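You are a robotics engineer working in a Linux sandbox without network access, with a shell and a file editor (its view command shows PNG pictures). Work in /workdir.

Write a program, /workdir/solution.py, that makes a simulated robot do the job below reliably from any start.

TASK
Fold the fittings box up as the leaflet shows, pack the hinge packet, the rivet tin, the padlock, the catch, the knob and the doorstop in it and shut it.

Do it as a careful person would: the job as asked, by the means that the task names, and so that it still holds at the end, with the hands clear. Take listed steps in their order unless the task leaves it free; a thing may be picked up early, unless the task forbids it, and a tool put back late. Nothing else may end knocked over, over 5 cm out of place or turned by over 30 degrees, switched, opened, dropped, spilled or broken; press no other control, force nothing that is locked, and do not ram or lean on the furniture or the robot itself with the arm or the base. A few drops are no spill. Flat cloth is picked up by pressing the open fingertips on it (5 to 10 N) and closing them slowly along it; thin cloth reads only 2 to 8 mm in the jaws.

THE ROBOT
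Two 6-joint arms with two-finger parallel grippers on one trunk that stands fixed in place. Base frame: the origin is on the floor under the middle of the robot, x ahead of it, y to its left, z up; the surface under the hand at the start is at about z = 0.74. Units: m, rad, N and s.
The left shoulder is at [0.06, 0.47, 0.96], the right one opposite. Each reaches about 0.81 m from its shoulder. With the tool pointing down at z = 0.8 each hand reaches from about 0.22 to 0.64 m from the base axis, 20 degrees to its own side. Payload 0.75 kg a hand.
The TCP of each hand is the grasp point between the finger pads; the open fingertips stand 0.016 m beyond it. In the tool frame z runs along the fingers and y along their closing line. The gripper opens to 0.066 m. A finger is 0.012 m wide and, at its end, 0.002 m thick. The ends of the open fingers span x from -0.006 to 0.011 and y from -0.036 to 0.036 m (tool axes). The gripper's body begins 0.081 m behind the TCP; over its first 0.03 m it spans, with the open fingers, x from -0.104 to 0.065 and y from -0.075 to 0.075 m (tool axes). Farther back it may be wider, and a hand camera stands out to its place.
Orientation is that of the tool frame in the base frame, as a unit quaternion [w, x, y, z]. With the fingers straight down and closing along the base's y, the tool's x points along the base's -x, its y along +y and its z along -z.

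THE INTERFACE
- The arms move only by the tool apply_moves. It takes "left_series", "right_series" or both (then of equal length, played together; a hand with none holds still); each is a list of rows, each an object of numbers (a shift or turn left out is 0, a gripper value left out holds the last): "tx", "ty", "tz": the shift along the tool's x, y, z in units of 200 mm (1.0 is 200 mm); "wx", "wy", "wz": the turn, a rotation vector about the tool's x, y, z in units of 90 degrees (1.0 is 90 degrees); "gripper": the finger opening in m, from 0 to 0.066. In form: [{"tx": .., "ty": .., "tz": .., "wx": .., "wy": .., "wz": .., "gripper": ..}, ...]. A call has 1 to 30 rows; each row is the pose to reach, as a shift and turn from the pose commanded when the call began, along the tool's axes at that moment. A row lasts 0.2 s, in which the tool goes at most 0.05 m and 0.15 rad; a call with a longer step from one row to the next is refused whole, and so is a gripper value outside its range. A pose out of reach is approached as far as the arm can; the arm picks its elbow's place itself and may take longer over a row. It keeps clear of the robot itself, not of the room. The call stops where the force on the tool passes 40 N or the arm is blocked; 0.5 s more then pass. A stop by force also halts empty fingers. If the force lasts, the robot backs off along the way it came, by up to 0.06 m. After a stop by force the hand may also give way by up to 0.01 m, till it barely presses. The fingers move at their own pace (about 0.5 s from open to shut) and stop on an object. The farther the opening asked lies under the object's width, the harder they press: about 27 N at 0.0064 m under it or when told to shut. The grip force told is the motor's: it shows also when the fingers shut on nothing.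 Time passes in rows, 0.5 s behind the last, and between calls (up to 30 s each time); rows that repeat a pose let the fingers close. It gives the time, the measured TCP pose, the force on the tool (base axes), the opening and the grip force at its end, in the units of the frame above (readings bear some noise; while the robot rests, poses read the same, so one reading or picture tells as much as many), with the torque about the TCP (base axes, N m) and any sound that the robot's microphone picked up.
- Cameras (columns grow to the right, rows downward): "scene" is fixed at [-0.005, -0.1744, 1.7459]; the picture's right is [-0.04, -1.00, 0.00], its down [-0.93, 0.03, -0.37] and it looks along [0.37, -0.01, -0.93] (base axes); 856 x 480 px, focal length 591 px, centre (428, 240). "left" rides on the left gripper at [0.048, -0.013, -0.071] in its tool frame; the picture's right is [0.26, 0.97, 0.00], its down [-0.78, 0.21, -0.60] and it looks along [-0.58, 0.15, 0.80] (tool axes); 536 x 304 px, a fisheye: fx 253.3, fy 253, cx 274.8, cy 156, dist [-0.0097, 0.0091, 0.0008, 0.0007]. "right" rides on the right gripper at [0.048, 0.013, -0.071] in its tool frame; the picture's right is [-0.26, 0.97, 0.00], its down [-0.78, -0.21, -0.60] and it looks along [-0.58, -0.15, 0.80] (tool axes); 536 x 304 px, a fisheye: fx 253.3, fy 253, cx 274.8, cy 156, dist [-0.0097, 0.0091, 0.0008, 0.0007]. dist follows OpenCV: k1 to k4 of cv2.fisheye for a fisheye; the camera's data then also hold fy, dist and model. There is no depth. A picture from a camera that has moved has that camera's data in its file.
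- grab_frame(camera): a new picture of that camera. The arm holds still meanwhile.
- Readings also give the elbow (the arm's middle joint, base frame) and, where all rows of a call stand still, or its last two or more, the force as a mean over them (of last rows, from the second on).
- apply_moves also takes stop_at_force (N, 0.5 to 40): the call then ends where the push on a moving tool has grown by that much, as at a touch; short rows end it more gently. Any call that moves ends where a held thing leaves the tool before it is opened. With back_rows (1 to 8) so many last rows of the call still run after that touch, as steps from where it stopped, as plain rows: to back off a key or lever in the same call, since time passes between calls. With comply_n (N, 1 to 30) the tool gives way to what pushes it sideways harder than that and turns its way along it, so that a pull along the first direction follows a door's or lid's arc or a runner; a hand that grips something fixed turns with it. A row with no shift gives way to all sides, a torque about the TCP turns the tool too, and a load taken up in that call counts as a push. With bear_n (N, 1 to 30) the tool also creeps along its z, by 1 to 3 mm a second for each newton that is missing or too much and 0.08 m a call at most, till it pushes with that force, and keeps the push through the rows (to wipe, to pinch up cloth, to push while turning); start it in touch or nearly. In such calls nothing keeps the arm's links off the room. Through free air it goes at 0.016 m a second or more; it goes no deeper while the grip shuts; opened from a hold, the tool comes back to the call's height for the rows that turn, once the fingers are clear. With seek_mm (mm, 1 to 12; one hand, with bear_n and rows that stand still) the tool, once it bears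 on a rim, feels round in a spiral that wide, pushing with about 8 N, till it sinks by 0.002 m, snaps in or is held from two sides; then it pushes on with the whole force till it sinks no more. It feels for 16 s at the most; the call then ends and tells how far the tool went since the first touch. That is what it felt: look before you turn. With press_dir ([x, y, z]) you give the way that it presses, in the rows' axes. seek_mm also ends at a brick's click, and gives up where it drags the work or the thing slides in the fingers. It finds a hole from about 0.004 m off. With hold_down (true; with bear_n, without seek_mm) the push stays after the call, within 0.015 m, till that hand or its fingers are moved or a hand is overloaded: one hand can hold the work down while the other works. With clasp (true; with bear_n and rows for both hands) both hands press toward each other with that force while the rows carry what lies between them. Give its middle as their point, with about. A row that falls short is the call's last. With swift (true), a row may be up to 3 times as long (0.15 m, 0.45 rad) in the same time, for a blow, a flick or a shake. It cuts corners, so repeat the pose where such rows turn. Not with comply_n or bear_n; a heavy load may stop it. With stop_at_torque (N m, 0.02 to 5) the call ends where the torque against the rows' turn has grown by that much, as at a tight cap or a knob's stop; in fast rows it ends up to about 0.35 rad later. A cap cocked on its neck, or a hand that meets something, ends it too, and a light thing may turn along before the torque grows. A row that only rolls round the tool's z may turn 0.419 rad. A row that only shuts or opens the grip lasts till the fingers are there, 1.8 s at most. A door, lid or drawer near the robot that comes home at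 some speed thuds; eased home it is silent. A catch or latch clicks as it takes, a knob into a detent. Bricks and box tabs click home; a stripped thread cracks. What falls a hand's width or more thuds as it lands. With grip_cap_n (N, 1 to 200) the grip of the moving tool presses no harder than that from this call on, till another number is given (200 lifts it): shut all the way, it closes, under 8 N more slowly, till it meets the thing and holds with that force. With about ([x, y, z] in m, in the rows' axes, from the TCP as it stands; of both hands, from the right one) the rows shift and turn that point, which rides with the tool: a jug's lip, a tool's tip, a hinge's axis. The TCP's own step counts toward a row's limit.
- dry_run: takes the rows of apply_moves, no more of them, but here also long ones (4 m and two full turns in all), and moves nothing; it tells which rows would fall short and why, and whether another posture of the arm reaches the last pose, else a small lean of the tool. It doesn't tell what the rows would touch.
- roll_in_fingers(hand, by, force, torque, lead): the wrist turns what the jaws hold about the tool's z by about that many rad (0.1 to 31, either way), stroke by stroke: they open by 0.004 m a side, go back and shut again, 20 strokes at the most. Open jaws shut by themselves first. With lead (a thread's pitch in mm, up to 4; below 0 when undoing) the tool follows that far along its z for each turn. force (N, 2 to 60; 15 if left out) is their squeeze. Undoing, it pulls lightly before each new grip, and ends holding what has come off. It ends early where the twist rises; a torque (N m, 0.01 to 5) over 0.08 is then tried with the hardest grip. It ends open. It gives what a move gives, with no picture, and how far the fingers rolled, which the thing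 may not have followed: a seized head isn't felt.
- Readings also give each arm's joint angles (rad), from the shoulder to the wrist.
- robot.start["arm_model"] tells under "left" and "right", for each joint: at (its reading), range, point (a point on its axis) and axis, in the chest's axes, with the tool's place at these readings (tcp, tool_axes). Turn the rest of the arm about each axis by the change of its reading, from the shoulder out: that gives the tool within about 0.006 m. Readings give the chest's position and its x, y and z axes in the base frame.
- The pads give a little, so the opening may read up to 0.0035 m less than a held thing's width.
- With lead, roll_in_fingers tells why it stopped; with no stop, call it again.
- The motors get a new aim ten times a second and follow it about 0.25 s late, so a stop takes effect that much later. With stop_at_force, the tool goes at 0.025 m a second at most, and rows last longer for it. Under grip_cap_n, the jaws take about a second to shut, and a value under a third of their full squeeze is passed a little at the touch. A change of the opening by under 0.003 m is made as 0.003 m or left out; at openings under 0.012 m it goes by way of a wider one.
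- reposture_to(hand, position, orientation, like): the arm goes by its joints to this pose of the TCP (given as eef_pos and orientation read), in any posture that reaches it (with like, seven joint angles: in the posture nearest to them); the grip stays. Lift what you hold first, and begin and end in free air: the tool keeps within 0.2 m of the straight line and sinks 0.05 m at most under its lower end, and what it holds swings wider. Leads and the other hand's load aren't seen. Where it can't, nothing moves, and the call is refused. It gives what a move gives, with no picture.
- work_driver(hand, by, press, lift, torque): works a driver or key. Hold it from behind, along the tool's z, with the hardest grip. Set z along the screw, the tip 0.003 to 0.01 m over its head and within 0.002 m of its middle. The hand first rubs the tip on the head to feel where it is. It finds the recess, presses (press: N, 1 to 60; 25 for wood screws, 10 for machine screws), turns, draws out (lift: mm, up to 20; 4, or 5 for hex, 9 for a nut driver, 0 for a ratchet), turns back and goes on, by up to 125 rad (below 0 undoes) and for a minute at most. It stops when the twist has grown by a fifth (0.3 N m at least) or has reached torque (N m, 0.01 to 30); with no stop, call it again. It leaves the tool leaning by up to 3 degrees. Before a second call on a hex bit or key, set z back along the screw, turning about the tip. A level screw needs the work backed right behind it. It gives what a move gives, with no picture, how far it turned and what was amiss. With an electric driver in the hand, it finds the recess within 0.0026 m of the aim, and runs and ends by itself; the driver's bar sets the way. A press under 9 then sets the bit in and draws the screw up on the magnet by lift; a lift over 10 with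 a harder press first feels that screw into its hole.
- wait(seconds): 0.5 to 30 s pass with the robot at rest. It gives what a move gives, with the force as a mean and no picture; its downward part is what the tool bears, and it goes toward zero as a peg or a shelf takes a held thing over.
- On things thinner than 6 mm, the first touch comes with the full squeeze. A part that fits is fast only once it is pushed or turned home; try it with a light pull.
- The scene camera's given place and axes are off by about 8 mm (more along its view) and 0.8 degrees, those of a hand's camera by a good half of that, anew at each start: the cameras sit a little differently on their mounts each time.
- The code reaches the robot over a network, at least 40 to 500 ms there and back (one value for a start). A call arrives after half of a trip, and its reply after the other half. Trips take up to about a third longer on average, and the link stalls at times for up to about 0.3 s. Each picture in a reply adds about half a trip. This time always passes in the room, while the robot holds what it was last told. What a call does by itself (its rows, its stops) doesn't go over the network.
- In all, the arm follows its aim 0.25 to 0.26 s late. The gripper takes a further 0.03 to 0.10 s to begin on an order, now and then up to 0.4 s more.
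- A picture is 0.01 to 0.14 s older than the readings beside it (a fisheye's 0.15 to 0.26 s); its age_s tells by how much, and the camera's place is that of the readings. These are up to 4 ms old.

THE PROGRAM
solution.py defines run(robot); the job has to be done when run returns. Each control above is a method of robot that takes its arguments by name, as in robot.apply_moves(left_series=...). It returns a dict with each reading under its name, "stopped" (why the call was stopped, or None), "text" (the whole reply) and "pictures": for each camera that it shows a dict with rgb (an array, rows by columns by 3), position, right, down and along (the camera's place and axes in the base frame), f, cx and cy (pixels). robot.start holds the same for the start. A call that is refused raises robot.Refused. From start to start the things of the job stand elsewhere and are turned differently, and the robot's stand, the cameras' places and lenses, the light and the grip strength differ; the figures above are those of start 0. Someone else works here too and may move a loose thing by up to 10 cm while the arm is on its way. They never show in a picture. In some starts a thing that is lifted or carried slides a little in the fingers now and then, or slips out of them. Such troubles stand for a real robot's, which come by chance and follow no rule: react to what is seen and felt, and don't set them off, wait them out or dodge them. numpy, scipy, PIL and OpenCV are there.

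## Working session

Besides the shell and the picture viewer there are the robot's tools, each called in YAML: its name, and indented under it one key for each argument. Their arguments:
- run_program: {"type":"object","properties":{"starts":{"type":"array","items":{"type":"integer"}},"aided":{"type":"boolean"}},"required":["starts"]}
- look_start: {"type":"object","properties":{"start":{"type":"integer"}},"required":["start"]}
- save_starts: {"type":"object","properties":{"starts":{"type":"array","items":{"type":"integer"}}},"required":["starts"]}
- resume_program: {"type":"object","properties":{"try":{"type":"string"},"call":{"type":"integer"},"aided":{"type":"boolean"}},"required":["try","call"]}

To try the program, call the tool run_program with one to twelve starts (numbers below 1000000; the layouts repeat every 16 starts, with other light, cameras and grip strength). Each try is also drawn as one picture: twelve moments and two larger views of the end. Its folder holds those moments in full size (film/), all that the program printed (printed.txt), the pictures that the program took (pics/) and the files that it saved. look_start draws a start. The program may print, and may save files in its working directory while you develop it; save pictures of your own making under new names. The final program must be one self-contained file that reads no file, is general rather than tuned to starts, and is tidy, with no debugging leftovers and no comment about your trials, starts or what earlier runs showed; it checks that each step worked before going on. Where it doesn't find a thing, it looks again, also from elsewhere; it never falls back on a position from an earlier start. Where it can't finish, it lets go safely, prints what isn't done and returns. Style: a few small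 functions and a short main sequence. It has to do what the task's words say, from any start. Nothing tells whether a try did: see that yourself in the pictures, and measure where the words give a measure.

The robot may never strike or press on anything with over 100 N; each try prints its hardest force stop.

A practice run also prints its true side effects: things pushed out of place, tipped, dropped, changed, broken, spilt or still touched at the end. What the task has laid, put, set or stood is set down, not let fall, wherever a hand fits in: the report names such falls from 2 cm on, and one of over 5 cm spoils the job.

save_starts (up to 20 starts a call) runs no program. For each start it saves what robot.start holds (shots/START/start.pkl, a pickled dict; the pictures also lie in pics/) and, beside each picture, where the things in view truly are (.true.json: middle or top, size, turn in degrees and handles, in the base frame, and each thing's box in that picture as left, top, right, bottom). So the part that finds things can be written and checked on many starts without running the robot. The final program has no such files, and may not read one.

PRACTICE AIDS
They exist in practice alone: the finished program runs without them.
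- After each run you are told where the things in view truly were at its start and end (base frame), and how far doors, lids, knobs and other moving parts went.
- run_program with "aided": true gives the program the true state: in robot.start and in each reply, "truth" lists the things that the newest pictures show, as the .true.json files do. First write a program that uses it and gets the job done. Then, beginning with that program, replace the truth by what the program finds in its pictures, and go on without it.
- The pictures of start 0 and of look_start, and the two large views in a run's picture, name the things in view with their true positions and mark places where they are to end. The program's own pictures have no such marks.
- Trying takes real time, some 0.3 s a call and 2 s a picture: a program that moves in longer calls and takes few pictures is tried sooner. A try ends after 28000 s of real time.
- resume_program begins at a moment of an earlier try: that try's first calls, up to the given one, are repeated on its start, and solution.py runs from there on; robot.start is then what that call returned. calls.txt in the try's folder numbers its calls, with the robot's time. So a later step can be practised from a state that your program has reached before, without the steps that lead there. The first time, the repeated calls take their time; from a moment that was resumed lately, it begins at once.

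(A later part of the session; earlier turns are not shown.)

```bash
cd /workdir; cat src/f_rig.py src/g_job.py
```

```text
# ---------------------------------------------------------------- moving

def between(a, b, t):
    """The pose that lies a part t of the way from pose a to pose b."""
    return a[0] + (b[0] - a[0]) * t, a[1] @ rotation(rotation_vector(a[1].T @ b[1]) * t)


def strides(a, b, step, turn):
    """How many steps of some length and turn lie between two poses."""
    return max(norm(b[0] - a[0]) / step, norm(rotation_vector(a[1].T @ b[1])) / turn)


def paced(rows):
    """Each arm's rows, with more put in wherever a step would be longer than the robot allows."""
    result = {arm: [arm.command] for arm in rows}
    for moment in zip(*rows.values()):
        legs = [(series, series[-1], row) for series, row in zip(result.values(), moment)]
        count = 1 + int(max(strides(a, b, 48, 0.145) for _, a, b in legs))
        for series, a, b in legs:
            series += [(*between(a, b, (k + 1) / count), b[2]) for k in range(count)]
    return {arm: series[1:] for arm, series in result.items()}


class Rig:
    """Moves the two arms."""

    def __init__(self, robot):
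        self.robot, self.reply, self.clicks = robot, robot.start, 0
        self.left, self.right = self.arms = Arm('left', robot.start), Arm('right', robot.start)

    def other(self, arm):
        return self.right if arm is self.left else self.left

    def call(self, control, **arguments):
        try:
            reply = getattr(self.robot, control)(**arguments)
        except self.robot.Refused as refusal:
            raise Failed(f'a call was refused: {refusal}')
        self.clicks += ''.join(re.findall('heard.*', reply['text'])).count('click')
        if 'time_s' in reply:
            self.reply = reply
            for arm in self.arms:
                arm.read(reply)
        return reply

    def wait(self, seconds):
        self.call('wait', seconds=seconds)

    def anchor(self, arm):
        """Sends the last command as an absolute pose, since the rows only ever tell the way on from it."""
        x, y, z, w = Rotation.from_matrix(arm.command[1]).as_quat().tolist()
        self.call('reposture_to', hand=arm.name, position=(arm.command[0] / 1000).tolist(), orientation=[w, x, y, z],
                  like=self.reply[arm.name + '_joint angles'])

    def play(self, rows, **options):
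        """Sends rows for one arm or both, 30 at a time."""
        while any(rows.values()):
            rows = paced(rows)
            reply = self.call('apply_moves', **options, **{
                arm.name + '_series': arm.series(series[:30]) for arm, series in rows.items()})
            ended = re.search(r'(?:stopped in|out of reach.*?) row (\d+)', reply['text'])
            done, count = int(ended.group(1)) if ended else 30, max(map(len, rows.values()))
            for arm, series in rows.items():
                arm.command = series[:done][-1]
            if 'now the measured one' in reply['text']:
                rows = {arm: rows.get(arm, [arm.command] * count) for arm in self.arms}
                for arm in self.arms:
                    arm.command = arm.told
            if 'left the tool' in (reply['stopped'] or '') and not any(len(arm.cargo) for arm in self.arms):
                done = max(done - 1, 1)  # it was only card that slid out of a pinch
            elif reply['stopped'] or ended:
                for arm in self.arms:
                    arm.rest()
                raise Failed(reply['stopped'] or 'a pose was out of reach')
            rows = {arm: series[done:] for arm, series in rows.items()}

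    def move(self, arm, *goals, also=(), step=25, turn=0.11, hold=0, **options):
        """Moves in straight lines through the goals, and the other arm in step with it through its own."""
        paths = {arm: goals, self.other(arm): also} if also else {arm: goals}
        rows = {mover: [] for mover in paths}
        for k in range(len(goals)):
            legs = {mover: (mover.goal, path[min(k, len(path) - 1)]) for mover, path in paths.items()}
            count = max(max(strides(a, b, step, turn), norm(b.push - a.push) / 6, 1) for a, b in legs.values())
            for mover, (a, b) in legs.items():
                for t in np.linspace(0, 1, int(count + 1.99))[1:]:
                    q = mover.solve(Goal(*between(a, b, t)))[0]
                    rows[mover].append(mover.row(q, b.width, a.push + (b.push - a.push) * t))
                mover.goal = b
        self.play({mover: series + series[-1:] * hold for mover, series in rows.items()}, **options)

    def grip(self, arm, width, rows=4, **options):
        self.move(arm, arm.goal.opened(width), hold=rows - 1, **options)

    def settle(self, arm, tolerance=1.5):
        """Corrects the command, by a few newtons at most, until the fingertips have got to their goal."""
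        limit = 6 * LEVERS / STIFFNESS
        for _ in range(3):
            if norm(arm.tip - arm.goal.tip) < tolerance:
                return
            error = np.where(abs(arm.target - arm.joints) > 0.0015, arm.target - arm.joints, 0)
            arm.bias = np.clip(arm.bias + error * np.where(np.sign(error) * arm.sense > 0.5, 1, 0.5), -limit, limit)
            arm.sense = np.where(error, np.sign(error), arm.sense)
            self.move(arm, arm.goal)

    def route(self, arm, goal, obstacles):
        """Joint angles to pass on the way to a goal: the shortest of some raised and widened ways that is clear."""
        tree, others = cKDTree(obstacles), self.other(arm).balls(whole=True)

        def clearance(q, width):
            balls = arm.balls(q, width)
            room = min((tree.query(balls[:, :3])[0] - balls[:, 3]).min(), headroom(balls).min())
            return min(room, gap(balls, others) - 8), balls[0, :3]

        def via(end, height, shift=(0, 0)):
            tip = vec(*end.tip[:2] + vec(*shift) * (1, arm.side), max(end.tip[2], BENCH + height))
            return np.clip(arm.solve(end._replace(tip=tip))[0], *(LIMITS + (0.12, -0.12)).T + arm.offsets)

        def danger(way):
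            worst = 0
            for k, (a, b) in enumerate(zip(way, way[1:])):
                for t in np.linspace(0, 1, int(abs(b - a) @ LEVERS / 30) + 2)[1:]:
                    clear, place = clearance(a + (b - a) * t, goal.width if k else arm.goal.width)
                    worst = max(worst, min(20, *(c - 3 + 0.2 * norm(place - p) for c, p in ends)) - clear)
            return worst

        first, last = arm.target, arm.solve(goal)[0]
        ends = clearance(first, arm.goal.width), clearance(last, goal.width)
        ways = [[first, first, last]] + [
            [first, via(arm.goal, z), via(arm.goal, z, shift), via(goal, z, shift), via(goal, z), last]
            for z in (70, 110, 160, 220, 290) for shift in ((0, 0), (-50, 0), (0, 90), (-50, 180))]
        tried = []
        for way in sorted(ways, key=lambda way: (abs(np.diff(way, axis=0)) @ LEVERS).sum()):
            tried.append((danger(way), way))
            if not tried[-1][0]:
                break
        worst, way = min(tried, key=lambda pair: pair[0])
        dbg(route=(arm.name, len(tried), worst, [round(c) for c, _ in ends]))
        if worst > 25:
            raise Failed('no way is clear')
        return way

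    def swing(self, arm, way, goal):
        """Moves by the joints along a way to a goal."""
        rows, arm.bias = [], np.zeros(6)
        for k, (a, b) in enumerate(zip(way, way[1:])):
            poses = [arm.forward(q)[:2] for q in np.linspace(a, b, 9)]
            pace = max(strides(*leg, 35, 0.125) for leg in zip(poses, poses[1:]))
            if pace > 0.005 or k == len(way) - 2:
                steps = np.linspace(a, b, int(max(8 * pace, abs(b - a).max() / 0.2)) + 2)[1:]
                rows += [arm.row(q, goal.width if k else arm.goal.width) for q in (*steps, b)]
        arm.goal = goal
        self.play({arm: rows})


# ---------------------------------------------------------------- looking

Sighting = namedtuple('Sighting', 'arm reading told seen weight round')
ERRORS = np.r_[np.tile(np.repeat((0.05, 0.05, 6, 0.008), 3), 2), np.repeat((8, 0.014), 3)]
WIDE = (34, 24, 16, 10, 6, 4, 2.5, 1.5, 1)
ANY_ANGLE = range(1, 112, 9)
WALLS = ('far side', 'near side', 'far front ear', 'near front ear', 'front', 'top', 'inner')


class Job(Rig):
    """The robot, and what it knows of its own errors, the box, the fittings and the room."""

    def __init__(self, robot):
        super().__init__(robot)
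        self.box, self.room, self.places, self.stowed = Box(0, 0), None, {}, set()
        self.solids, self.locked = np.zeros((1, 3)), False
        self.unsure = {}  # the hinges being worked on, and the angles that a mishap may leave them at
        self.errors, self.sightings, self.rounds = np.zeros(30), [], []

    def camera(self, arm, reading, told, errors):
        """The true pose of an arm's camera, or of the scene camera."""
        if arm is None:
            return told[0] + errors[24:27], told[1] @ rotation(errors[27:30])
        return arm.correct(*told, reading, *errors[12 * self.arms.index(arm):][:12].reshape(2, 6))

    def view(self, arm=None):
        """A new picture from an arm's camera, or from the scene camera."""
        name = arm.name if arm else 'scene'
        view = View(self.call('grab_frame', camera=name)['pictures'][name])
        view.position, view.axes = self.camera(arm, arm and arm.reading, view.told, self.errors)
        if arm and arm.holding:
            view.doubt = 2, 0.02
        elif not self.sightings:
            view.doubt = 8, 0.014
        for each in self.arms:
            if each is arm:
                view.hide_fingers(arm.position, arm.axes, arm.width)
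            else:
                view.hide_balls(each.balls(whole=True))
        return view

    def sight(self, arm=None):
        """Notes where a camera sees itself over the flat blank, and calibrates anew."""
        view = self.view(arm)
        view.doubt = 8, 0.05 if arm else 0.014
        fit = best(fit_box(self.box, [view], 0.01, scales=WIDE[k:]) for k in range(4))
        dbg(sight=(arm, view, fit))
        if fit.share < 0.36:
            return False
        error = fit.cameras[0]
        seen = self.box.local(view.position + error[:3]), self.box.axes.T @ view.axes @ rotation(error[3:])
        spread = fit.spread[3:, 3:] + np.diag(np.repeat((0.7, 0.003 if arm else 0.0005), 3) ** 2)
        weight = np.linalg.inv(np.linalg.cholesky(spread))
        self.sightings.append(Sighting(arm, arm and arm.reading, view.told, seen, weight, len(self.rounds) - 1))
        self.calibrate()
        return True

    def calibrate(self):
        """Finds the errors, and the blank's place in each round, that agree best with all sightings."""
        def misfit(x):
            misses = [x[:30] / ERRORS]
            for s in self.sightings:
                position, axes = self.camera(s.arm, s.reading, s.told, x)
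                box = Box(*x[30 + 3 * s.round:][:3])
                turn = rotation_vector(s.seen[1].T @ box.axes.T @ axes)
                miss = s.weight @ np.r_[position - box.point(s.seen[0]), turn]
                misses.append(miss / (1 + miss @ miss / 50) ** 0.35)
            return np.concatenate(misses)
        scale = np.r_[ERRORS, np.tile((8, 8, 1), len(self.rounds))]
        x = least_squares(misfit, np.concatenate([self.errors, *self.rounds]), x_scale=scale, max_nfev=6).x
        dbg(misfit=misfit(x))
        self.errors, self.rounds = x[:30], list(x[30:].reshape(-1, 3))
        self.box.place = self.rounds[-1].copy()
        for arm, offsets in zip(self.arms, x[:24].reshape(2, 12)[:, :6]):
            arm.target, arm.offsets = arm.target + offsets - arm.offsets, offsets
            arm.read(self.reply)
            position, axes = arm.forward(arm.target)[:2]
            arm.goal = arm.goal._replace(tip=position + axes @ TIP, axes=axes)

    def loose(self, doubt):
        """The hinges that may have moved since they were last seen."""
        return {name: doubt for name, angle in self.box.angles.items() if angle and not (self.locked and name in WALLS)}

    def look(self, *arms, scan=(), shift=4, views=()):
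        """Fits the box anew to the hands' pictures. scan names the hinges to measure, and the angles to try."""
        views = [*views, *map(self.view, arms)]
        guesses, free = self.box.variants(dict(scan)), dict.fromkeys(hinges_of(scan), 7)
        loose = {**self.loose(3), **free}
        if len(guesses) > 3:
            rough = [fit_box(guess, views, shift, free, scales=(6, 2.5)) for guess in guesses]
            guesses = [fit.box for fit in sorted(rough, key=lambda fit: -fit.score)[:3]]
        fit = best(fit_box(guess, views, shift, loose, scales=(6, 3, 1.5, 1)) for guess in guesses)
        if fit.share < 0.33 or shift > 4:
            fit = best([fit, *(fit_box(fit.box, views, 12, loose, scales=WIDE[k:]) for k in range(4))])
        dbg(look=(arms, scan, fit))
        if fit.share < 0.2:
            raise Failed('the box is not where it was expected')
        self.box = Box(*fit.box.place, {**self.box.angles, **{name: fit.box.angle(name) for name in free}})

    def packed(self, name):
        """Whether a fitting has been set down in the box, or has slipped out of the fingers into it."""
        place = self.box.local(self.places.get(name, np.zeros(4))[:3])
        return name in self.stowed or self.locked and (abs(place[:2]) < (92, 68)).all()

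    def obstacles(self, but=None):
        """Points on everything that the arms must keep clear of."""
        fittings = [placed(footprint(name), place) for name, place in self.places.items() if name != but]
        return np.vstack([self.box.surface(), self.solids, *fittings])

    def travel(self, arm, goal):
        """Takes an arm to a goal through free air. The other one makes room unless it is holding the box."""
        if goal is not arm.park and not self.other(arm).holding:
            self.park(self.other(arm))
        if arm.ease(goal) < -3:
            raise Failed('a pose is out of reach')
        self.swing(arm, self.route(arm, goal, self.obstacles()), goal)

    def park(self, *arms):
        for arm in arms or self.arms:
            if norm(arm.goal.tip - arm.park.tip) > 60:
                self.travel(arm, arm.park)


# ---------------------------------------------------------------- getting ready

def find_box(job, view):
    """Fits the box where it was and where it seems to be, and failing that, all round where it was."""
    def refit(box):
        fit = fit_box(box, [view], 6, job.loose(6))
        for key, angles in job.unsure.items():
            free = dict.fromkeys(hinges_of([key]), 7)
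            other = best(fit_box(guess, [view], 8, free, (6, 3, 1.5, 1)) for guess in fit.box.variants({key: angles}))
            fit = best([fit, fit_box(other.box, [view], 6, job.loose(6))])
        return fit

    nearby = [Box(*job.box.place + (x, y, 0), job.box.angles) for x, y in product(range(-80, 81, 40), repeat=2)]
    for boxes in ([job.box, search_box(view, job.box, job.loose(6)).box], nearby):
        if fits := [fit for fit in map(refit, boxes) if fit.share > 0.3]:
            return best(fits)
    raise Failed('the box is not in sight')


def survey(job):
    """Finds the box, the room and the loose fittings in a picture of the whole bench."""
    job.park()
    for arm in job.arms:
        job.anchor(arm)
    view = job.view()
    fit = find_box(job, view)
    view.adjust(fit.cameras[0])
    job.box, job.room = fit.box, Room(view, fit.box)
    job.places = {name: place for name, place in job.places.items() if job.packed(name)}
    for name in FITTINGS.keys() - job.stowed:
        place, score = job.room.find(name, view)
        dbg(item=(name, place, score))
        if score > (0.6 if job.packed(name) else 0.4):
            job.places[name] = place
    job.solids = job.room.solids(job.places)
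    dbg(look=((), None, fit))


def viewpoint(job, arm, azimuth, lean, roll, target=None):
    """A free pose with this orientation from which the arm's camera looks at the box or a target, if there is one."""
    axes, solids = tool(azimuth * arm.side, lean) @ yawed(roll * arm.side), cKDTree(job.obstacles())
    for z, v, u in product((0, 50), (90, 0, 150, -90, -170), (0, -60, 60)):
        aim = job.box.point((u, v * arm.side - 50 * (arm is job.right), z)) if target is None else target + (u, 0, z)
        goal = Goal(aim - axes @ (-100, 0, 115), axes)
        q, ease = arm.solve(goal)
        balls = arm.balls(q)
        if ease > 20 and min((solids.query(balls[:, :3])[0] - balls[:, 3]).min(), headroom(balls).min()) > 40:
            return goal


def calibrate(job, orientations):
    """Calibrates both arms and the scene camera by looking at the flat blank from several sides."""
    survey(job)
    earlier = list(job.sightings)
    job.rounds.append(job.box.place.copy())
    try:
        job.sight()
        for arm in job.arms:
            for goal in filter(None, (viewpoint(job, arm, *orientation) for orientation in orientations)):
                job.travel(arm, goal)
                job.sight(arm)
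            if sum(sighting.arm is arm for sighting in job.sightings) < 2:
                raise Failed(f'the {arm.name} camera does not find the box')
        survey(job)
        if norm(job.box.place - job.rounds[-1]) > 6:
            raise Failed('the box has moved')
    except Failed:
        job.sightings = earlier
        job.rounds.pop()
        raise


def inspect(job):
    """Measures the hinges that were being worked on, from pictures taken all round."""
    views = [job.room.view]
    for arm, azimuth in product(job.arms, (-80, 0)):
        if goal := viewpoint(job, arm, azimuth, 10, 0):
            job.travel(arm, goal)
            views.append(job.view(arm))
    for key in [*job.unsure, *[*job.unsure][:-1]]:
        job.look(views=views, scan={key: [job.box.angle(key), *job.unsure[key]]})
```

```bash
cd /workdir; cat src/k_main.py src/j_lid.py
```

```text
# ---------------------------------------------------------------- the job

def stations(job):
    """Where the box is to lie for the side walls, for the front wall, and for the rest."""
    edge = MAP[job.room.bench & (abs(MAP[..., 1]) < 10)][:, 0].min()
    return vec((np.clip(edge + 162, 400, 422), 75, 0), (390, 40, 0), (385, 8, 0))


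def get_ready(job):
    calibrate(job, [(-60, 10, 0), (-20, 40, 90), (-130, 40, -90), (-30, 40, -90)])


def make_room(job):
    clear_way(job, stations(job))
    drag(job, stations(job)[0])
    calibrate(job, [(30, 40, -90), (0, 10, 0), (-100, 15, -45), (-80, 40, 90)])


def fold_sides(job):
    drag(job, stations(job)[0])
    for crease, end in zip(SIDES, (157, 148)):  # any farther, and the ears would be bent back against the base
        fold(job, job.left, ON_BASE, crease, end, 6, 78)


def fold_front_ears(job):
    drag(job, stations(job)[1])
    for name in ('near front ear', 'far front ear'):
        fold_ear(job, job.left, BEHIND_BASE, name, 133, 64)


def fold_front(job):
    drag(job, stations(job)[1])
    fold(job, job.left, BEHIND_BASE, FRONT, 97, 6, 38)
    if job.box.angle('top') < 30:
        prefold_wall(job)


def lock_front(job):
    roll_wall(job)
    job.locked = seat_tabs(job)
    if not job.locked:
        job.look(*job.arms, scan={'front': (40, 55, 90), 'top': (50, 70), 'inner': (10, 55, 105)})
        raise Failed('the tabs do not click')
    job.box.angles.update(dict.fromkeys(WALLS, 90), top=80, inner=100)


def fold_back_ears(job):
    drag(job, stations(job)[2])
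    for name in ('near back ear', 'far back ear'):
        fold_ear(job, job.right, ON_FRONT_WALL, name, 148, 83)


def lift_flap(job):
    drag(job, stations(job)[2])
    fold(job, job.right, ON_LID, FLAP, 62, 1, 28)


def fold_back(job):
    job.unsure = {LID[:2]: list(product(range(1, 58, 8), (1, 10, 20, 30))), 'flap': range(1, 60, 9)}
    swing_flap(job, (90, 8, 0), (40, 2, 10))
    if job.box.angle('back') < 26:
        raise Failed('the back wall does not stay up')


def fold_wings(job):
    for name in ('near wing', 'far wing'):
        fold_wing(job, name)


def fold_flap(job):
    job.unsure = {'flap': ANY_ANGLE}
    swing_flap(job, (25, 5, 115), (39, 2, 62))
    let_go(job)
    if job.box.angle('flap') < 45:
        raise Failed('the flap does not stay bent')


def pack_all(job):
    survey(job)
    for name in FITTINGS:
        if not job.packed(name):
            pack(job, name)


def shut(job):
    job.unsure = {LID: LID_POSES}
    if turned_over(job.box) < 155:
        tip_lid(job)
        tuck_flap(job)
    else:
        job.travel(job.left, top_goal(job.box, 110, force=0))
    press_lid(job)
    review(job)
    if turned_over(job.box) < 175:
        raise Failed('the lid does not stay shut')


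STEPS = {'finding the box': get_ready, 'making room': make_room, 'the side walls': fold_sides,
         'the front ears': fold_front_ears, 'the front wall': fold_front, 'locking the front wall': lock_front,
         'getting under the lid': lift_flap, 'the back ears': fold_back_ears, 'the back wall': fold_back,
         'the wings': fold_wings, 'the flap': fold_flap, 'packing': pack_all, 'shutting the lid': shut}


def withdraw(job):
    """Lets go of the box and takes both hands out of the way."""
    for arm in job.arms:
        arm.holding = None
        arm.rest()
        if arm.tip[2] < BENCH + 120:
            job.grip(arm, min(arm.width + 15, OPEN), grip_cap_n=200)
            job.move(arm, arm.goal.backed(40), arm.goal.backed(40).raised(30), step=15)
    job.park()


def review(job):
    """Lets go and looks at everything anew."""
    withdraw(job)
    survey(job)
    if job.unsure:
        inspect(job)


def attempt(job, step, recover=review, tries=6):
    """Does a step, and after a failure recovers and tries again. Tells whether it worked."""
    for k in range(tries):
        try:
            if k:
                recover(job)
            step(job)
            job.unsure = {}
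            return True
        except (Failed, ValueError, IndexError, cv2.error) as trouble:
            print('Trouble:', trouble)
            dbg(failed=trouble)
    return False


def run(robot):
    job, left = Job(robot), list(STEPS)
    while left and attempt(job, STEPS[left[0]]):
        left.pop(0)
    attempt(job, withdraw, withdraw)
    print('Not done: ' + ', '.join(left) if left else 'The box is folded, packed and shut.')
# ---------------------------------------------------------------- the lid

LID = 'back', 'lid', 'flap'
LID_POSES = [*product((32, 41, 50), range(1, 60, 9), [62]), *((87, a, 175 - a) for a in (74, 81, 88, 95))]


def slope(box):
    """How steep the line from the back wall's foot to the lid's end is."""
    return box.angle('back') + 0.73 * box.angle('lid')


def turned_over(box):
    """How far the lid has turned from lying flat on the bench: 180 when the box is shut."""
    return box.angle('back') + box.angle('lid')


def flap_goal(box, angles, width=0, reach=20, off=0, pull=0):
    """One finger behind the flap at some reach from its hinge, pointing along it as well as the bench allows."""
    p, _ = box.on('flap', (0, -263.3 - reach, -SKIN - off), dict(zip(LID, angles)))
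    p += pull * unit(p + (0, 74, 0))
    return at(box, vec(*p[:2], max(p[2], 3)), FLAP.axes(min(90 - sum(angles), 45)), width, FLAP.finger)


def take_flap(job):
    """Gets a finger under the flap, lifts it clear of the bench and pinches it. Gives the lid's angles."""
    arm, now = job.right, job.box.angle(LID)
    hold(job, job.left, ON_FRONT_WALL)
    job.travel(arm, flap_goal(job.box, now, 40, 53, 15).raised(25))
    job.move(arm, flap_goal(job.box, now, 40, 53, 15).raised(5))
    job.settle(arm, 2)
    job.look(*job.arms, scan={'back': (), 'flap': ()})
    now = job.box.angle(LID)
    job.move(arm, *(flap_goal(job.box, now, 40, reach, 15) for reach in (50, 32)), step=6)
    dbg(state='scooped')
    lifted = max(now[0], 25), *now[1:]
    job.move(arm, flap_goal(job.box, np.mean([now, lifted], 0), 36, 24), flap_goal(job.box, lifted, 14, 20, 4), step=12)
    job.move(arm, flap_goal(job.box, lifted), hold=3)
    dbg(state='pinched')
    if arm.width < 0.8:
        raise Failed('the flap is not in the fingers')
    return lifted


def swing_flap(job, bent, rest):
    """Takes the lid by its flap, bends its three hinges to some angles for a while, and lets go at others."""
    start = take_flap(job)
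    job.move(job.right, *(flap_goal(job.box, a, pull=5) for a in np.linspace(start, bent, 9)[1:]), step=20)
    job.wait(4)
    dbg(state='bent')
    job.right.bias = np.zeros(6)
    job.move(job.right, *(flap_goal(job.box, a) for a in np.linspace(bent, rest, 6)), step=20)
    job.move(job.right, *(flap_goal(job.box, rest, 36, reach, 16) for reach in (20, 20, 20, 75)))
    job.box.angles['lid'] = 0
    job.look(*job.arms, scan={'back': range(3, 58, 9), 'flap': (start[2], rest[2])})


def wing_goal(box, name, bearing, radius, roll, width, back, pull=0):
    """The fingers at a wing's end, pointing along its hinge: at some bearing and radius from that, and rolled."""
    side = 1 if 'far' in name else -1
    p, _ = box.on(name, (side * (92.3 + radius), -225 - pull, 0), {name: bearing, 'back': back, 'lid': 0})
    return Goal(box.point(p), box.axes @ about(0, np.radians(35)) @ tool(0, 0) @ yawed(-side * roll), width)


def measure_wing(job, name, bearing, *angles):
    """Looks along a wing's hinge from beyond the lid's end."""
    job.travel(job.right, wing_goal(job.box, name, bearing, 26, bearing, 50, slope(job.box)).backed(55))
    job.look(*job.arms, scan={'back': (), name: angles})


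def turn_wing(job, name):
    """Pinches a wing and turns it up about its hinge, keeping the lid taut."""
    def goal(angle, width=0, back=52, pull=5):
        return wing_goal(job.box, name, angle, 26, angle, width, back, pull)

    arm = job.right
    measure_wing(job, name, job.box.angle(name))
    start, back = job.box.angle(name), slope(job.box)
    job.move(arm, goal(start, 50, back, 0).backed(45))
    job.settle(arm, 2)
    job.move(arm, goal(start, 50, back, 0), goal(start, 14, pull=0), step=15)
    job.grip(arm, 0)
    dbg(state='pinched')
    job.move(arm, *map(goal, np.linspace(start, 130, 9)), turn=0.14)
    job.wait(3)
    dbg(state='bent')
    arm.bias = np.zeros(6)
    job.move(arm, *map(goal, (110, 90, 70)), turn=0.14)
    job.move(arm, goal(70, 30), goal(70, 30), goal(70, 40, back), goal(70, 40, back).backed(50))
    measure_wing(job, name, 70, start, 50, 60, 70, 80)


def squeeze_wing(job, name):
    """Comes up under the lid beside a raised wing, and squeezes the two flat together."""
    def goal(angle, loose=0, back=52):
        half = (180 - angle) / 2
        radius, width = 30 * np.cos(np.radians(half)) - 6, 60 * np.sin(np.radians(half)) + 2
        return wing_goal(job.box, name, 180 - half, radius - loose, -half, min(width + loose, OPEN), back)

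    arm, start, low = job.right, max(job.box.angle(name), 66), min(slope(job.box), 40) - 10
    beside = goal(start, 14, low).backed(70).shifted(job.box.axes[:, 0] * (25 if 'far' in name else -25))
    job.travel(arm, beside)
    job.move(arm, goal(start, 14, low), goal(start, 14))
    job.settle(arm, 2)
    job.move(arm, *map(goal, np.linspace(start, 158, 9)), step=8)
    dbg(state='squeezed')
    job.move(arm, goal(172).opened(0), hold=10)
    dbg(state='bent')
    arm.bias = np.zeros(6)
    job.move(arm, *map(goal, (150, 125, 100)), goal(85, 14), goal(85, 14, low), beside)
    measure_wing(job, name, 70, start, 85, 92, 99)


def fold_wing(job, name):
    """Creases a wing of the raised lid until it points inward enough to pass the side wall."""
    job.unsure = {name: ANY_ANGLE}
    for _ in range(4):
        if job.box.angle(name) < 86:
            hold(job, job.left, INSIDE_BACK)
            (turn_wing if job.box.angle(name) < 50 else squeeze_wing)(job, name)
    if job.box.angle(name) < 86:
        raise Failed(f'the {name} does not stay in')


def lid_goal(box, back, lid, reach, off=0, force=0):
    """The right hand's fingertips on the lid's outer face, at some reach from its hinge."""
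    p, panel = box.on('lid', (0, -125 - reach, -SKIN - off), {'back': back, 'lid': lid})
    axes = tool(90, np.interp(reach, (12, 80), (50, 68)))
    p -= 4.5 * axes[:, 0] * np.clip(8 * axes[:, 0] @ panel[:, 2], -1, 1)
    return Goal(box.point(p), box.axes @ axes, 40, box.axes @ panel[:, 2] * force)


def hinge_goal(box, lid, flap, off=0, force=0):
    """The fingers astride the flap's hinge, with one tip on the lid and one on the flap."""
    angles = dict(zip(LID, (90, lid, flap)))
    upper, _ = box.on('lid', (0, -263.3 + 24, -SKIN - off), angles)
    lower, axes = box.on('flap', (0, -263.3 - 26, -SKIN - off), angles)
    tilt = max(np.degrees(np.arctan2(upper[2] - lower[2], lower[1] - upper[1])), 6)
    return at(box, (upper + lower) / 2, FRONT.axes(tilt), norm(lower - upper), push=force * (axes[:, 2] - 0.6 * UP))


def top_goal(box, z, tilt=20, width=OPEN, force=1):
    """One fingertip pressing down on the front of the lid, with the other one before the box."""
    return at(box, (0, 38, z), FRONT.axes(tilt), width, -FRONT.finger, (0, 0, -force))


def tip_lid(job):
    """Pushes the back wall upright and tips the lid over the box. The right hand stays on it."""
    def push(*poses):
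        job.move(job.right, *(lid_goal(job.box, *pose, reach, force=1.5) for pose in poses), step=18)

    back, lid, flap = job.box.angle(LID)
    reach = np.interp(lid, (30, 45, 55), (80, 30, 12))  # a creased lid gives way sooner than the back wall
    hold(job, job.left, UNDER_FLAP)
    job.travel(job.right, lid_goal(job.box, back, lid, reach, 15).backed(reach))
    job.move(job.right, lid_goal(job.box, back, lid, reach, 15), step=15)
    push(*np.linspace((back, lid), (90, lid + 8), 8), *np.linspace((90, lid + 8), (90, max(46, lid + 8)), 5))
    dbg(state='raised')
    job.right.holding = True
    let_go(job, job.left)
    job.move(job.left, job.left.goal.shifted(job.box.axes @ (0, 70, 30)))
    push((90, 54), (90, 62))
    job.settle(job.right, 2)
    job.box.angles.update(back=90, lid=62)
    job.travel(job.left, hinge_goal(job.box, 62, flap, off=10).raised(35))
    job.look(*job.arms, scan={'lid': (54, 62, 70), 'flap': (50, 65)})
    if abs(job.box.angle('lid') - 62) > 11:
        raise Failed('the lid has not tipped over')


def tuck_flap(job):
    """Backs the box with one hand, while the other bends the flap in and guides it down behind the front wall."""
    def behind(v, z=39, force=0):
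        return at(job.box, (0, v, z), tool(90, 45), push=(0, force, 0))

    def guide(*poses):
        before = right.tip
        job.move(left, *(hinge_goal(job.box, *pose, force=1.5 + 3.5 * ramp(pose[1], 60, 100)) for pose in poses),
                 also=[right.goal._replace(push=job.box.axes[:, 1] * 4)], step=7, hold=2)
        shift = job.box.axes[:, 1] * ((right.tip - before) @ job.box.axes[:, 1])
        job.box.place[:2] += shift[:2]
        miss = (left.tip - left.goal.tip - shift) @ job.box.axes
        dbg(state=f'{poses[-1]}', miss=miss)
        if max(miss[1:]) > 9:
            raise Failed('the flap does not go in')

    (left, right), (_, lid, flap) = job.arms, job.box.angle(LID)
    job.move(left, hinge_goal(job.box, lid, flap, off=8))
    job.settle(left, 2)
    job.move(left, hinge_goal(job.box, lid + 3, flap + 4, force=1.5), step=5)
    dbg(state='touched')
    job.move(right, right.goal.backed(25), behind(-110, 70), behind(-95))
    job.move(right, behind(-82, force=2), step=5)
    job.settle(right, 2)
    dbg(state='backed')
    guide(*np.linspace((lid + 3, flap + 4), (64, 100), 4)[1:])
    guide((64, 110), (64, 119))
    guide((70, 119), (77, 117))
    job.move(left, *(top_goal(job.box, 72, *pose) for pose in ((26, 33, 3), (14, 50, 2), (20, OPEN, 1))), step=5)
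    dbg(state='freed')


def press_lid(job):
    """Presses the lid home, once its flap is behind the front wall."""
    job.move(job.left, top_goal(job.box, 54, force=3), step=5)
    dbg(state='down')
    if job.left.tip[2] > job.left.goal.tip[2] + 12:
        raise Failed('the flap has not gone in')
    job.move(job.left, top_goal(job.box, 54, force=12))
    job.wait(6)
    dbg(state='home')
    job.move(job.left, top_goal(job.box, 110, force=0), step=10)
    job.box.angles.update(zip(LID, (88, 94, 85)))
```

```bash
cd /workdir; cat src/d_arm.py; cat dev/m1.py; cat dev/build.py; cat dev/sum.sh
```

```text
# ---------------------------------------------------------------- the arms

OPEN = 66.0
TIP = vec(3.5, 0, 17.5)  # the middle of the fingertips in the tool's frame
UPPER_ARM, FOREARM, HAND, KINK = 305.94, 300.0, 199.7, 0.1974
FLANGE = vec((0, 0, 1), (0, 1, 0), (-1, 0, 0))
LIMITS = vec((-3.054, 3.054), (-1.815, 1.221), (0.035, 3.106), (-3.054, 3.054), (-1.832, 2.199), (-3.054, 3.054))
FRICTION = vec(3, 14, 8, 4, 4, 4) / 1000  # rad by which each joint lags behind its command
STIFFNESS = vec(73, 230, 250, 15, 37, 12) * 1000  # N mm per rad
LEVERS = vec(450, 450, 400, 150, 220, 90)  # mm that the hand sweeps per rad
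SAG = vec(0, 34, 21, 0, 0, 0) / 1e6  # rad per mm of lever
FINGER_BALLS = vec((0, 1, 12, 7), (0, 4, 0, 9), (0, 8, -17, 14), (0, 12, -50, 26))
HAND_BALLS = vec((0, -55, -95, 26), (0, -20, -95, 28), (0, 20, -95, 28), (0, 55, -95, 26), (-78, 0, -100, 34),
                 (-45, 0, -105, 28), (50, 0, -80, 24), (0, 0, -135, 38), (0, 0, -170, 35))


class Goal(namedtuple('Goal', 'tip axes width push', defaults=(OPEN, np.zeros(3)))):
    """Where the fingertips are to be, how wide, and with what force they are to push there."""

    def shifted(self, by):
        return Goal(self.tip + by, self.axes, self.width)

    def raised(self, by):
        return self.shifted(UP * by)

    def backed(self, by):
        return self.shifted(-self.axes[:, 2] * by)

    def eased(self):
        return self.raised(0)

    def opened(self, width):
        return self._replace(width=width)

    def pushing(self, force):
        return self._replace(push=self.push + force)


def at(box, p, axes, width=OPEN, finger=0, push=(0, 0, 0)):
    """The goal, given in the box's frame, that puts the lowest edge of the tips, or of one finger's, at a point."""
    axes = box.axes @ axes
    corner = vec(-4.5 * np.clip(8 * axes[2, 0], -1, 1), finger * width / 2, 0)
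    return Goal(box.point(p) - axes @ corner, axes, width, box.axes @ vec(*push))


class Arm:
    """One arm: its kinematics, its calibration, and the commands that make up for its soft joints."""

    def __init__(self, name, start):
        self.name, self.side = name, 1 if name == 'left' else -1
        self.mirror, self.shoulder = np.diag([1., -self.side, 1]), vec(60, 470 * self.side, 960)
        self.offsets, self.sense = np.zeros((2, 6))
        self.cargo, self.holding = np.zeros((0, 4)), None
        self.read(start)
        self.rest()
        self.command, self.park = self.told, self.aside(1000 * vec(*start['pictures']['scene']['position']))

    def aside(self, eye):
        """A pose out of the way, swung outward as far as it takes to let an eye see the bench."""
        rays = unit(vec(*product(range(250, 660, 20), range(-560, 561, 20), [BENCH])) - eye)

        def hidden(goal):
            balls = self.balls(self.solve(goal)[0], whole=True)
            return (norm(np.cross(rays[:, None], balls[:, :3] - eye), axis=2) < 1.15 * balls[:, 3]).any(1).mean()

        poses = [Goal(self.shoulder + yawed(heading * self.side) @ (reach, 0, 20), tool((heading - 50) * self.side, 5))
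                 for heading, reach in ((30, 280), (70, 250), (90, 280), (110, 330), (130, 380))]
        return poses[np.argmin([hidden(pose) + 0.015 * k for k, pose in enumerate(poses)])]

    def read(self, reply):
        self.reading = vec(*reply[self.name + '_joint angles'])[[0, 1, 3, 4, 5, 6]]
        w, x, y, z = reply[self.name + '_orientation']
        self.width = float(np.clip(1000 * reply[self.name + '_grip_width'], 0, OPEN))
        self.told = 1000 * vec(*reply[self.name + '_eef_pos']), Rotation.from_quat([x, y, z, w]).as_matrix(), self.width
        self.joints = self.reading + self.offsets
        self.position, self.axes = self.correct(*self.told[:2], self.reading, self.offsets, np.zeros(6))
        self.tip = self.position + self.axes @ TIP

    def rest(self):
        """Makes the measured pose the goal."""
        self.goal, self.target = Goal(self.tip, self.axes, self.width), self.joints
        self.load, self.bias = np.zeros((2, 6))
        self.steady = False  # whether the commands keep to the same side of the joints' friction

    def rebase(self):
        """Makes the measured pose the goal but keeps up the push, so that no error of place adds to it."""
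        self.goal, self.bias = Goal(self.tip, self.axes, *self.goal[2:]), np.zeros(6)
        return self.goal

    def correct(self, position, axes, reading, offsets, mount):
        """The true pose of something on the hand, from the pose told and the errors of the joints and of its mount."""
        (p0, R0), (p1, R1) = self.forward(reading)[:2], self.forward(reading + offsets)[:2]
        return p1 + R1 @ (R0.T @ (position - p0) + mount[:3]), R1 @ R0.T @ axes @ rotation(mount[3:])

    def forward(self, q):
        """The tool's position and axes, and a point on each joint's axis and that axis."""
        turned = about(2, q[0])
        elbow = turned @ about(1, q[1] + KINK)[:, 2] * UPPER_ARM
        forearm = turned @ about(1, q[1] + q[2] - np.pi / 2)
        wrist, rolled = elbow + forearm[:, 0] * FOREARM, forearm @ about(0, q[3])
        axes = rolled @ about(1, q[4]) @ about(0, q[5]) @ FLANGE
        points = self.shoulder + vec(0 * elbow, 0 * elbow, elbow, wrist, wrist, wrist) @ self.mirror
        turns = vec(UP, turned[:, 1], turned[:, 1], forearm[:, 0], rolled[:, 1], axes[:, 2]) @ self.mirror * -self.side
        axes = self.mirror @ axes @ self.mirror
        return points[3] + axes[:, 2] * HAND, axes, points, turns

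    def solve(self, goal):
        """The joint angles for a goal, and by how many mm it could be missed and still be reached with ease."""
        wrist = self.mirror @ (goal.tip - goal.axes @ (TIP + UP * HAND) - self.shoulder)
        spare = UPPER_ARM + FOREARM - 2 - norm(wrist)
        span = norm(wrist) + min(spare, 0)
        heading = np.arctan2(wrist[1], wrist[0])
        pitch = np.arctan2(norm(wrist[:2]), wrist[2]) - KINK
        pitch -= np.arccos((UPPER_ARM ** 2 + span ** 2 - FOREARM ** 2) / (2 * UPPER_ARM * span))
        bend = np.pi + KINK - np.arccos((UPPER_ARM ** 2 + FOREARM ** 2 - span ** 2) / (2 * UPPER_ARM * FOREARM))
        forearm = about(2, heading) @ about(1, pitch + bend - np.pi / 2)
        L = forearm.T @ self.mirror @ goal.axes @ self.mirror @ FLANGE.T
        q = vec(heading, pitch, bend, np.arctan2(L[1, 0], -L[2, 0]), np.arccos(np.clip(L[0, 0], -1, 1)),
                np.arctan2(L[0, 1], L[0, 2]))
        read = q - self.offsets
        return q, min(spare, 300 * min((read - LIMITS[:, 0]).min() - 0.03, (LIMITS[:, 1] - read).min() - 0.03,
                                       read[4] - 0.15, 2.4 - abs(read[3])))

    def ease(self, *goals):
        return min(self.solve(goal)[1] for goal in goals)

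    def row(self, q, width, push=np.zeros(3)):
        """The pose to command so that the joints come to q, and push, against their sag and friction."""
        q = self.target + (q - self.target + np.pi) % (2 * np.pi) - np.pi
        position, axes, points, turns = self.forward(q)
        lever = np.cross(turns, position + axes @ TIP - points)
        load = lever @ push / STIFFNESS
        if not self.steady:
            self.sense = np.clip(self.sense + (q - self.target + load - self.load) / 0.003, -1, 1)
        self.target, self.load = q, load
        sag = -np.cross(turns, position - points)[:, 2] * SAG
        command = q - self.offsets - sag + FRICTION * self.sense + self.bias + load
        return *self.forward(np.clip(command, *(LIMITS + (0.015, -0.015)).T))[:2], width

    def series(self, rows):
        """Rows as the robot takes them: relative to the pose last commanded."""
        origin, turn, _ = self.command
        return [dict(zip(('tx', 'ty', 'tz', 'wx', 'wy', 'wz', 'gripper'), map(float, (
            *(position - origin) @ turn / 200, *rotation_vector(turn.T @ axes) * 2 / np.pi,
            np.clip(width, 0, OPEN) / 1000)))) for position, axes, width in rows]

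    def balls(self, q=None, width=None, whole=False):
        """Balls (x, y, z, radius) that fill the hand, what it holds and the forearm, or the whole arm."""
        position, axes, points, _ = self.forward(self.joints if q is None else q)
        finger = FINGER_BALLS + (0, (self.width if width is None else width) / 2, 0, 0)
        hand = np.vstack([finger, finger * (1, -1, 1, 1), HAND_BALLS, self.cargo])
        hand[:, :3] = position + hand[:, :3] @ axes.T
        links = [(*points[3] + (points[2] - points[3]) * t, 40) for t in (0, 0.2, 0.4, 0.6)]
        if whole:
            links += [(*points[2] + (points[3] - points[2]) * t, 62) for t in (-0.17, 0, 0.2, 0.4)]
            links += [(*points[2] + (points[0] - points[2]) * t, 62) for t in (0.2, 0.4)]
            links += [(*points[0] + (points[2] - points[0]) * t, 75) for t in (0, 0.2, 0.4)]
        return np.vstack([hand, links])


def gap(balls, others):
    return (norm(balls[:, None, :3] - others[:, :3], axis=2) - balls[:, None, 3] - others[:, 3]).min()


def headroom(balls):
    """How far balls are from the bench and from the robot's trunk."""
    trunk = np.hypot(np.maximum(balls[:, 0] - 180, 0), np.maximum(balls[:, 2] - 870, 0))
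    return np.minimum(trunk, balls[:, 2] - BENCH) - balls[:, 3]


def run(robot): devrun(robot,99,tries=3)
import glob,sys,re
src=''.join(open(f).read().rstrip('\n')+'\n\n\n' for f in sorted(glob.glob('/workdir/src/[a-z]_*.py'))).rstrip('\n')+'\n'
if sys.argv[1:]==['final']:
    open('/workdir/solution.py','w').write(''.join(l for l in src.splitlines(True) if 'dbg(' not in l))
else:
    open('/workdir/dev/built.py','w').write(src+'\n'+open('/workdir/dev/tail.py').read())
    open('/workdir/solution.py','w').write("import sys; sys.path.insert(0,'/workdir/dev')\nimport built\nfrom built import *\n"+open(sys.argv[1]).read())
#!/bin/bash
# sum.sh RUN from-step [to-step] [width] : compact log
d=/workdir/runs/$1; [ -d $d ] || d=$(ls -d /workdir/runs/$1*)
for r in $d; do echo "## $(basename $r)"; awk -v s="==== step ${2:-0} " -v e="==== step $((${3:-98}+1)) " 'index($0,s)==1{p=1} index($0,e)==1{p=0} p' $r/log.txt | grep -v "sight\|look . press\|look . pry\|look lr drag\|state dragged\|state 0\|state 20\| plan \| held \|!! .* stopped in row" | sed -E 's/ (T|I|fbe|nbe|fw|nw)=-?[0-9]+(\/-?[0-9]+)?\b/ &/g; s/  (T|I)=(8[0-9]|9[0-9]|10[0-9])(\/[0-9]+)?//g; s/  (fbe|nbe|fw|nw)=(8[0-9]|9[0-9])\b( |$)/\3/g; s/  (fbe|nbe|fw|nw)=(8[0-9]|9[0-9])\b( |$)/\3/g; s/ +/ /g; s/the force on the tool passed its limit at/FORCE/; s/ \(the readings are from after the stop\)//; s/; the commanded pose is now the measured one//' | cut -c1-${4:-220}; done
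```

```bash
cd /workdir; ls runs/091_start1014 | head; grep -n "" runs/091_start1014/printed.txt | head -30; wc -l runs/091_start1014/calls.txt; tail -150 runs/091_start1014/calls.txt | cut -c1-200 | head -80
```

```text
calls.txt
film
film.png
pics
printed.txt
solution.py
1:Trouble: a pose was out of reach
2:Trouble: a pose was out of reach
3:Trouble: a pose was out of reach
4:Trouble: a pose was out of reach
5:Trouble: a pose was out of reach
6:Trouble: a pose was out of reach
7:Not done: locking the front wall, getting under the lid, the back ears, the back wall, the wings, the flap, packing, shutting the lid
482 runs/091_start1014/calls.txt
333 703.0 s apply_moves
334 704.3 s apply_moves
335 707.5 s apply_moves
336 709.4 s apply_moves
337 713.3 s apply_moves
338 715.3 s apply_moves
339 716.9 s apply_moves
340 718.6 s apply_moves
341 720.2 s apply_moves
342 721.9 s apply_moves
343 727.1 s apply_moves
344 732.2 s apply_moves
345 733.3 s reposture_to
346 734.2 s reposture_to
347 734.5 s grab_frame
348 744.2 s apply_moves
349 744.4 s grab_frame
350 747.9 s apply_moves
351 748.1 s grab_frame
352 753.1 s apply_moves
353 757.1 s apply_moves
354 757.3 s grab_frame
355 760.8 s apply_moves
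356 761.0 s grab_frame
357 778.7 s apply_moves
358 778.9 s grab_frame
359 780.2 s apply_moves
360 781.9 s apply_moves
361 782.9 s apply_moves
362 788.0 s apply_moves
363 790.0 s apply_moves
364 791.3 s apply_moves
365 793.4 s apply_moves
366 794.7 s apply_moves
367 796.0 s apply_moves
368 799.2 s apply_moves
369 801.1 s apply_moves
370 805.0 s apply_moves
371 807.0 s apply_moves
372 808.6 s apply_moves
373 810.3 s apply_moves
374 811.9 s apply_moves
375 813.6 s apply_moves
376 818.8 s apply_moves
377 823.8 s apply_moves
378 824.8 s reposture_to
379 825.8 s reposture_to
380 826.0 s grab_frame
381 836.2 s apply_moves
382 836.4 s grab_frame
383 839.8 s apply_moves
384 840.2 s grab_frame
385 845.3 s apply_moves
386 849.2 s apply_moves
387 849.5 s grab_frame
388 852.9 s apply_moves
389 853.2 s grab_frame
390 871.6 s apply_moves
391 871.9 s grab_frame
392 873.2 s apply_moves
393 874.9 s apply_moves
394 875.9 s apply_moves
395 881.0 s apply_moves
396 882.0 s apply_moves
397 882.9 s apply_moves
398 884.8 s apply_moves
399 886.1 s apply_moves
400 888.2 s apply_moves
401 889.7 s apply_moves
402 891.1 s apply_moves
403 894.2 s apply_moves
404 896.1 s apply_moves
405 900.1 s apply_moves
406 902.1 s apply_moves
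407 903.6 s apply_moves
408 905.3 s apply_moves
409 907.1 s apply_moves
410 908.8 s apply_moves
411 914.0 s apply_moves
412 918.9 s apply_moves
```

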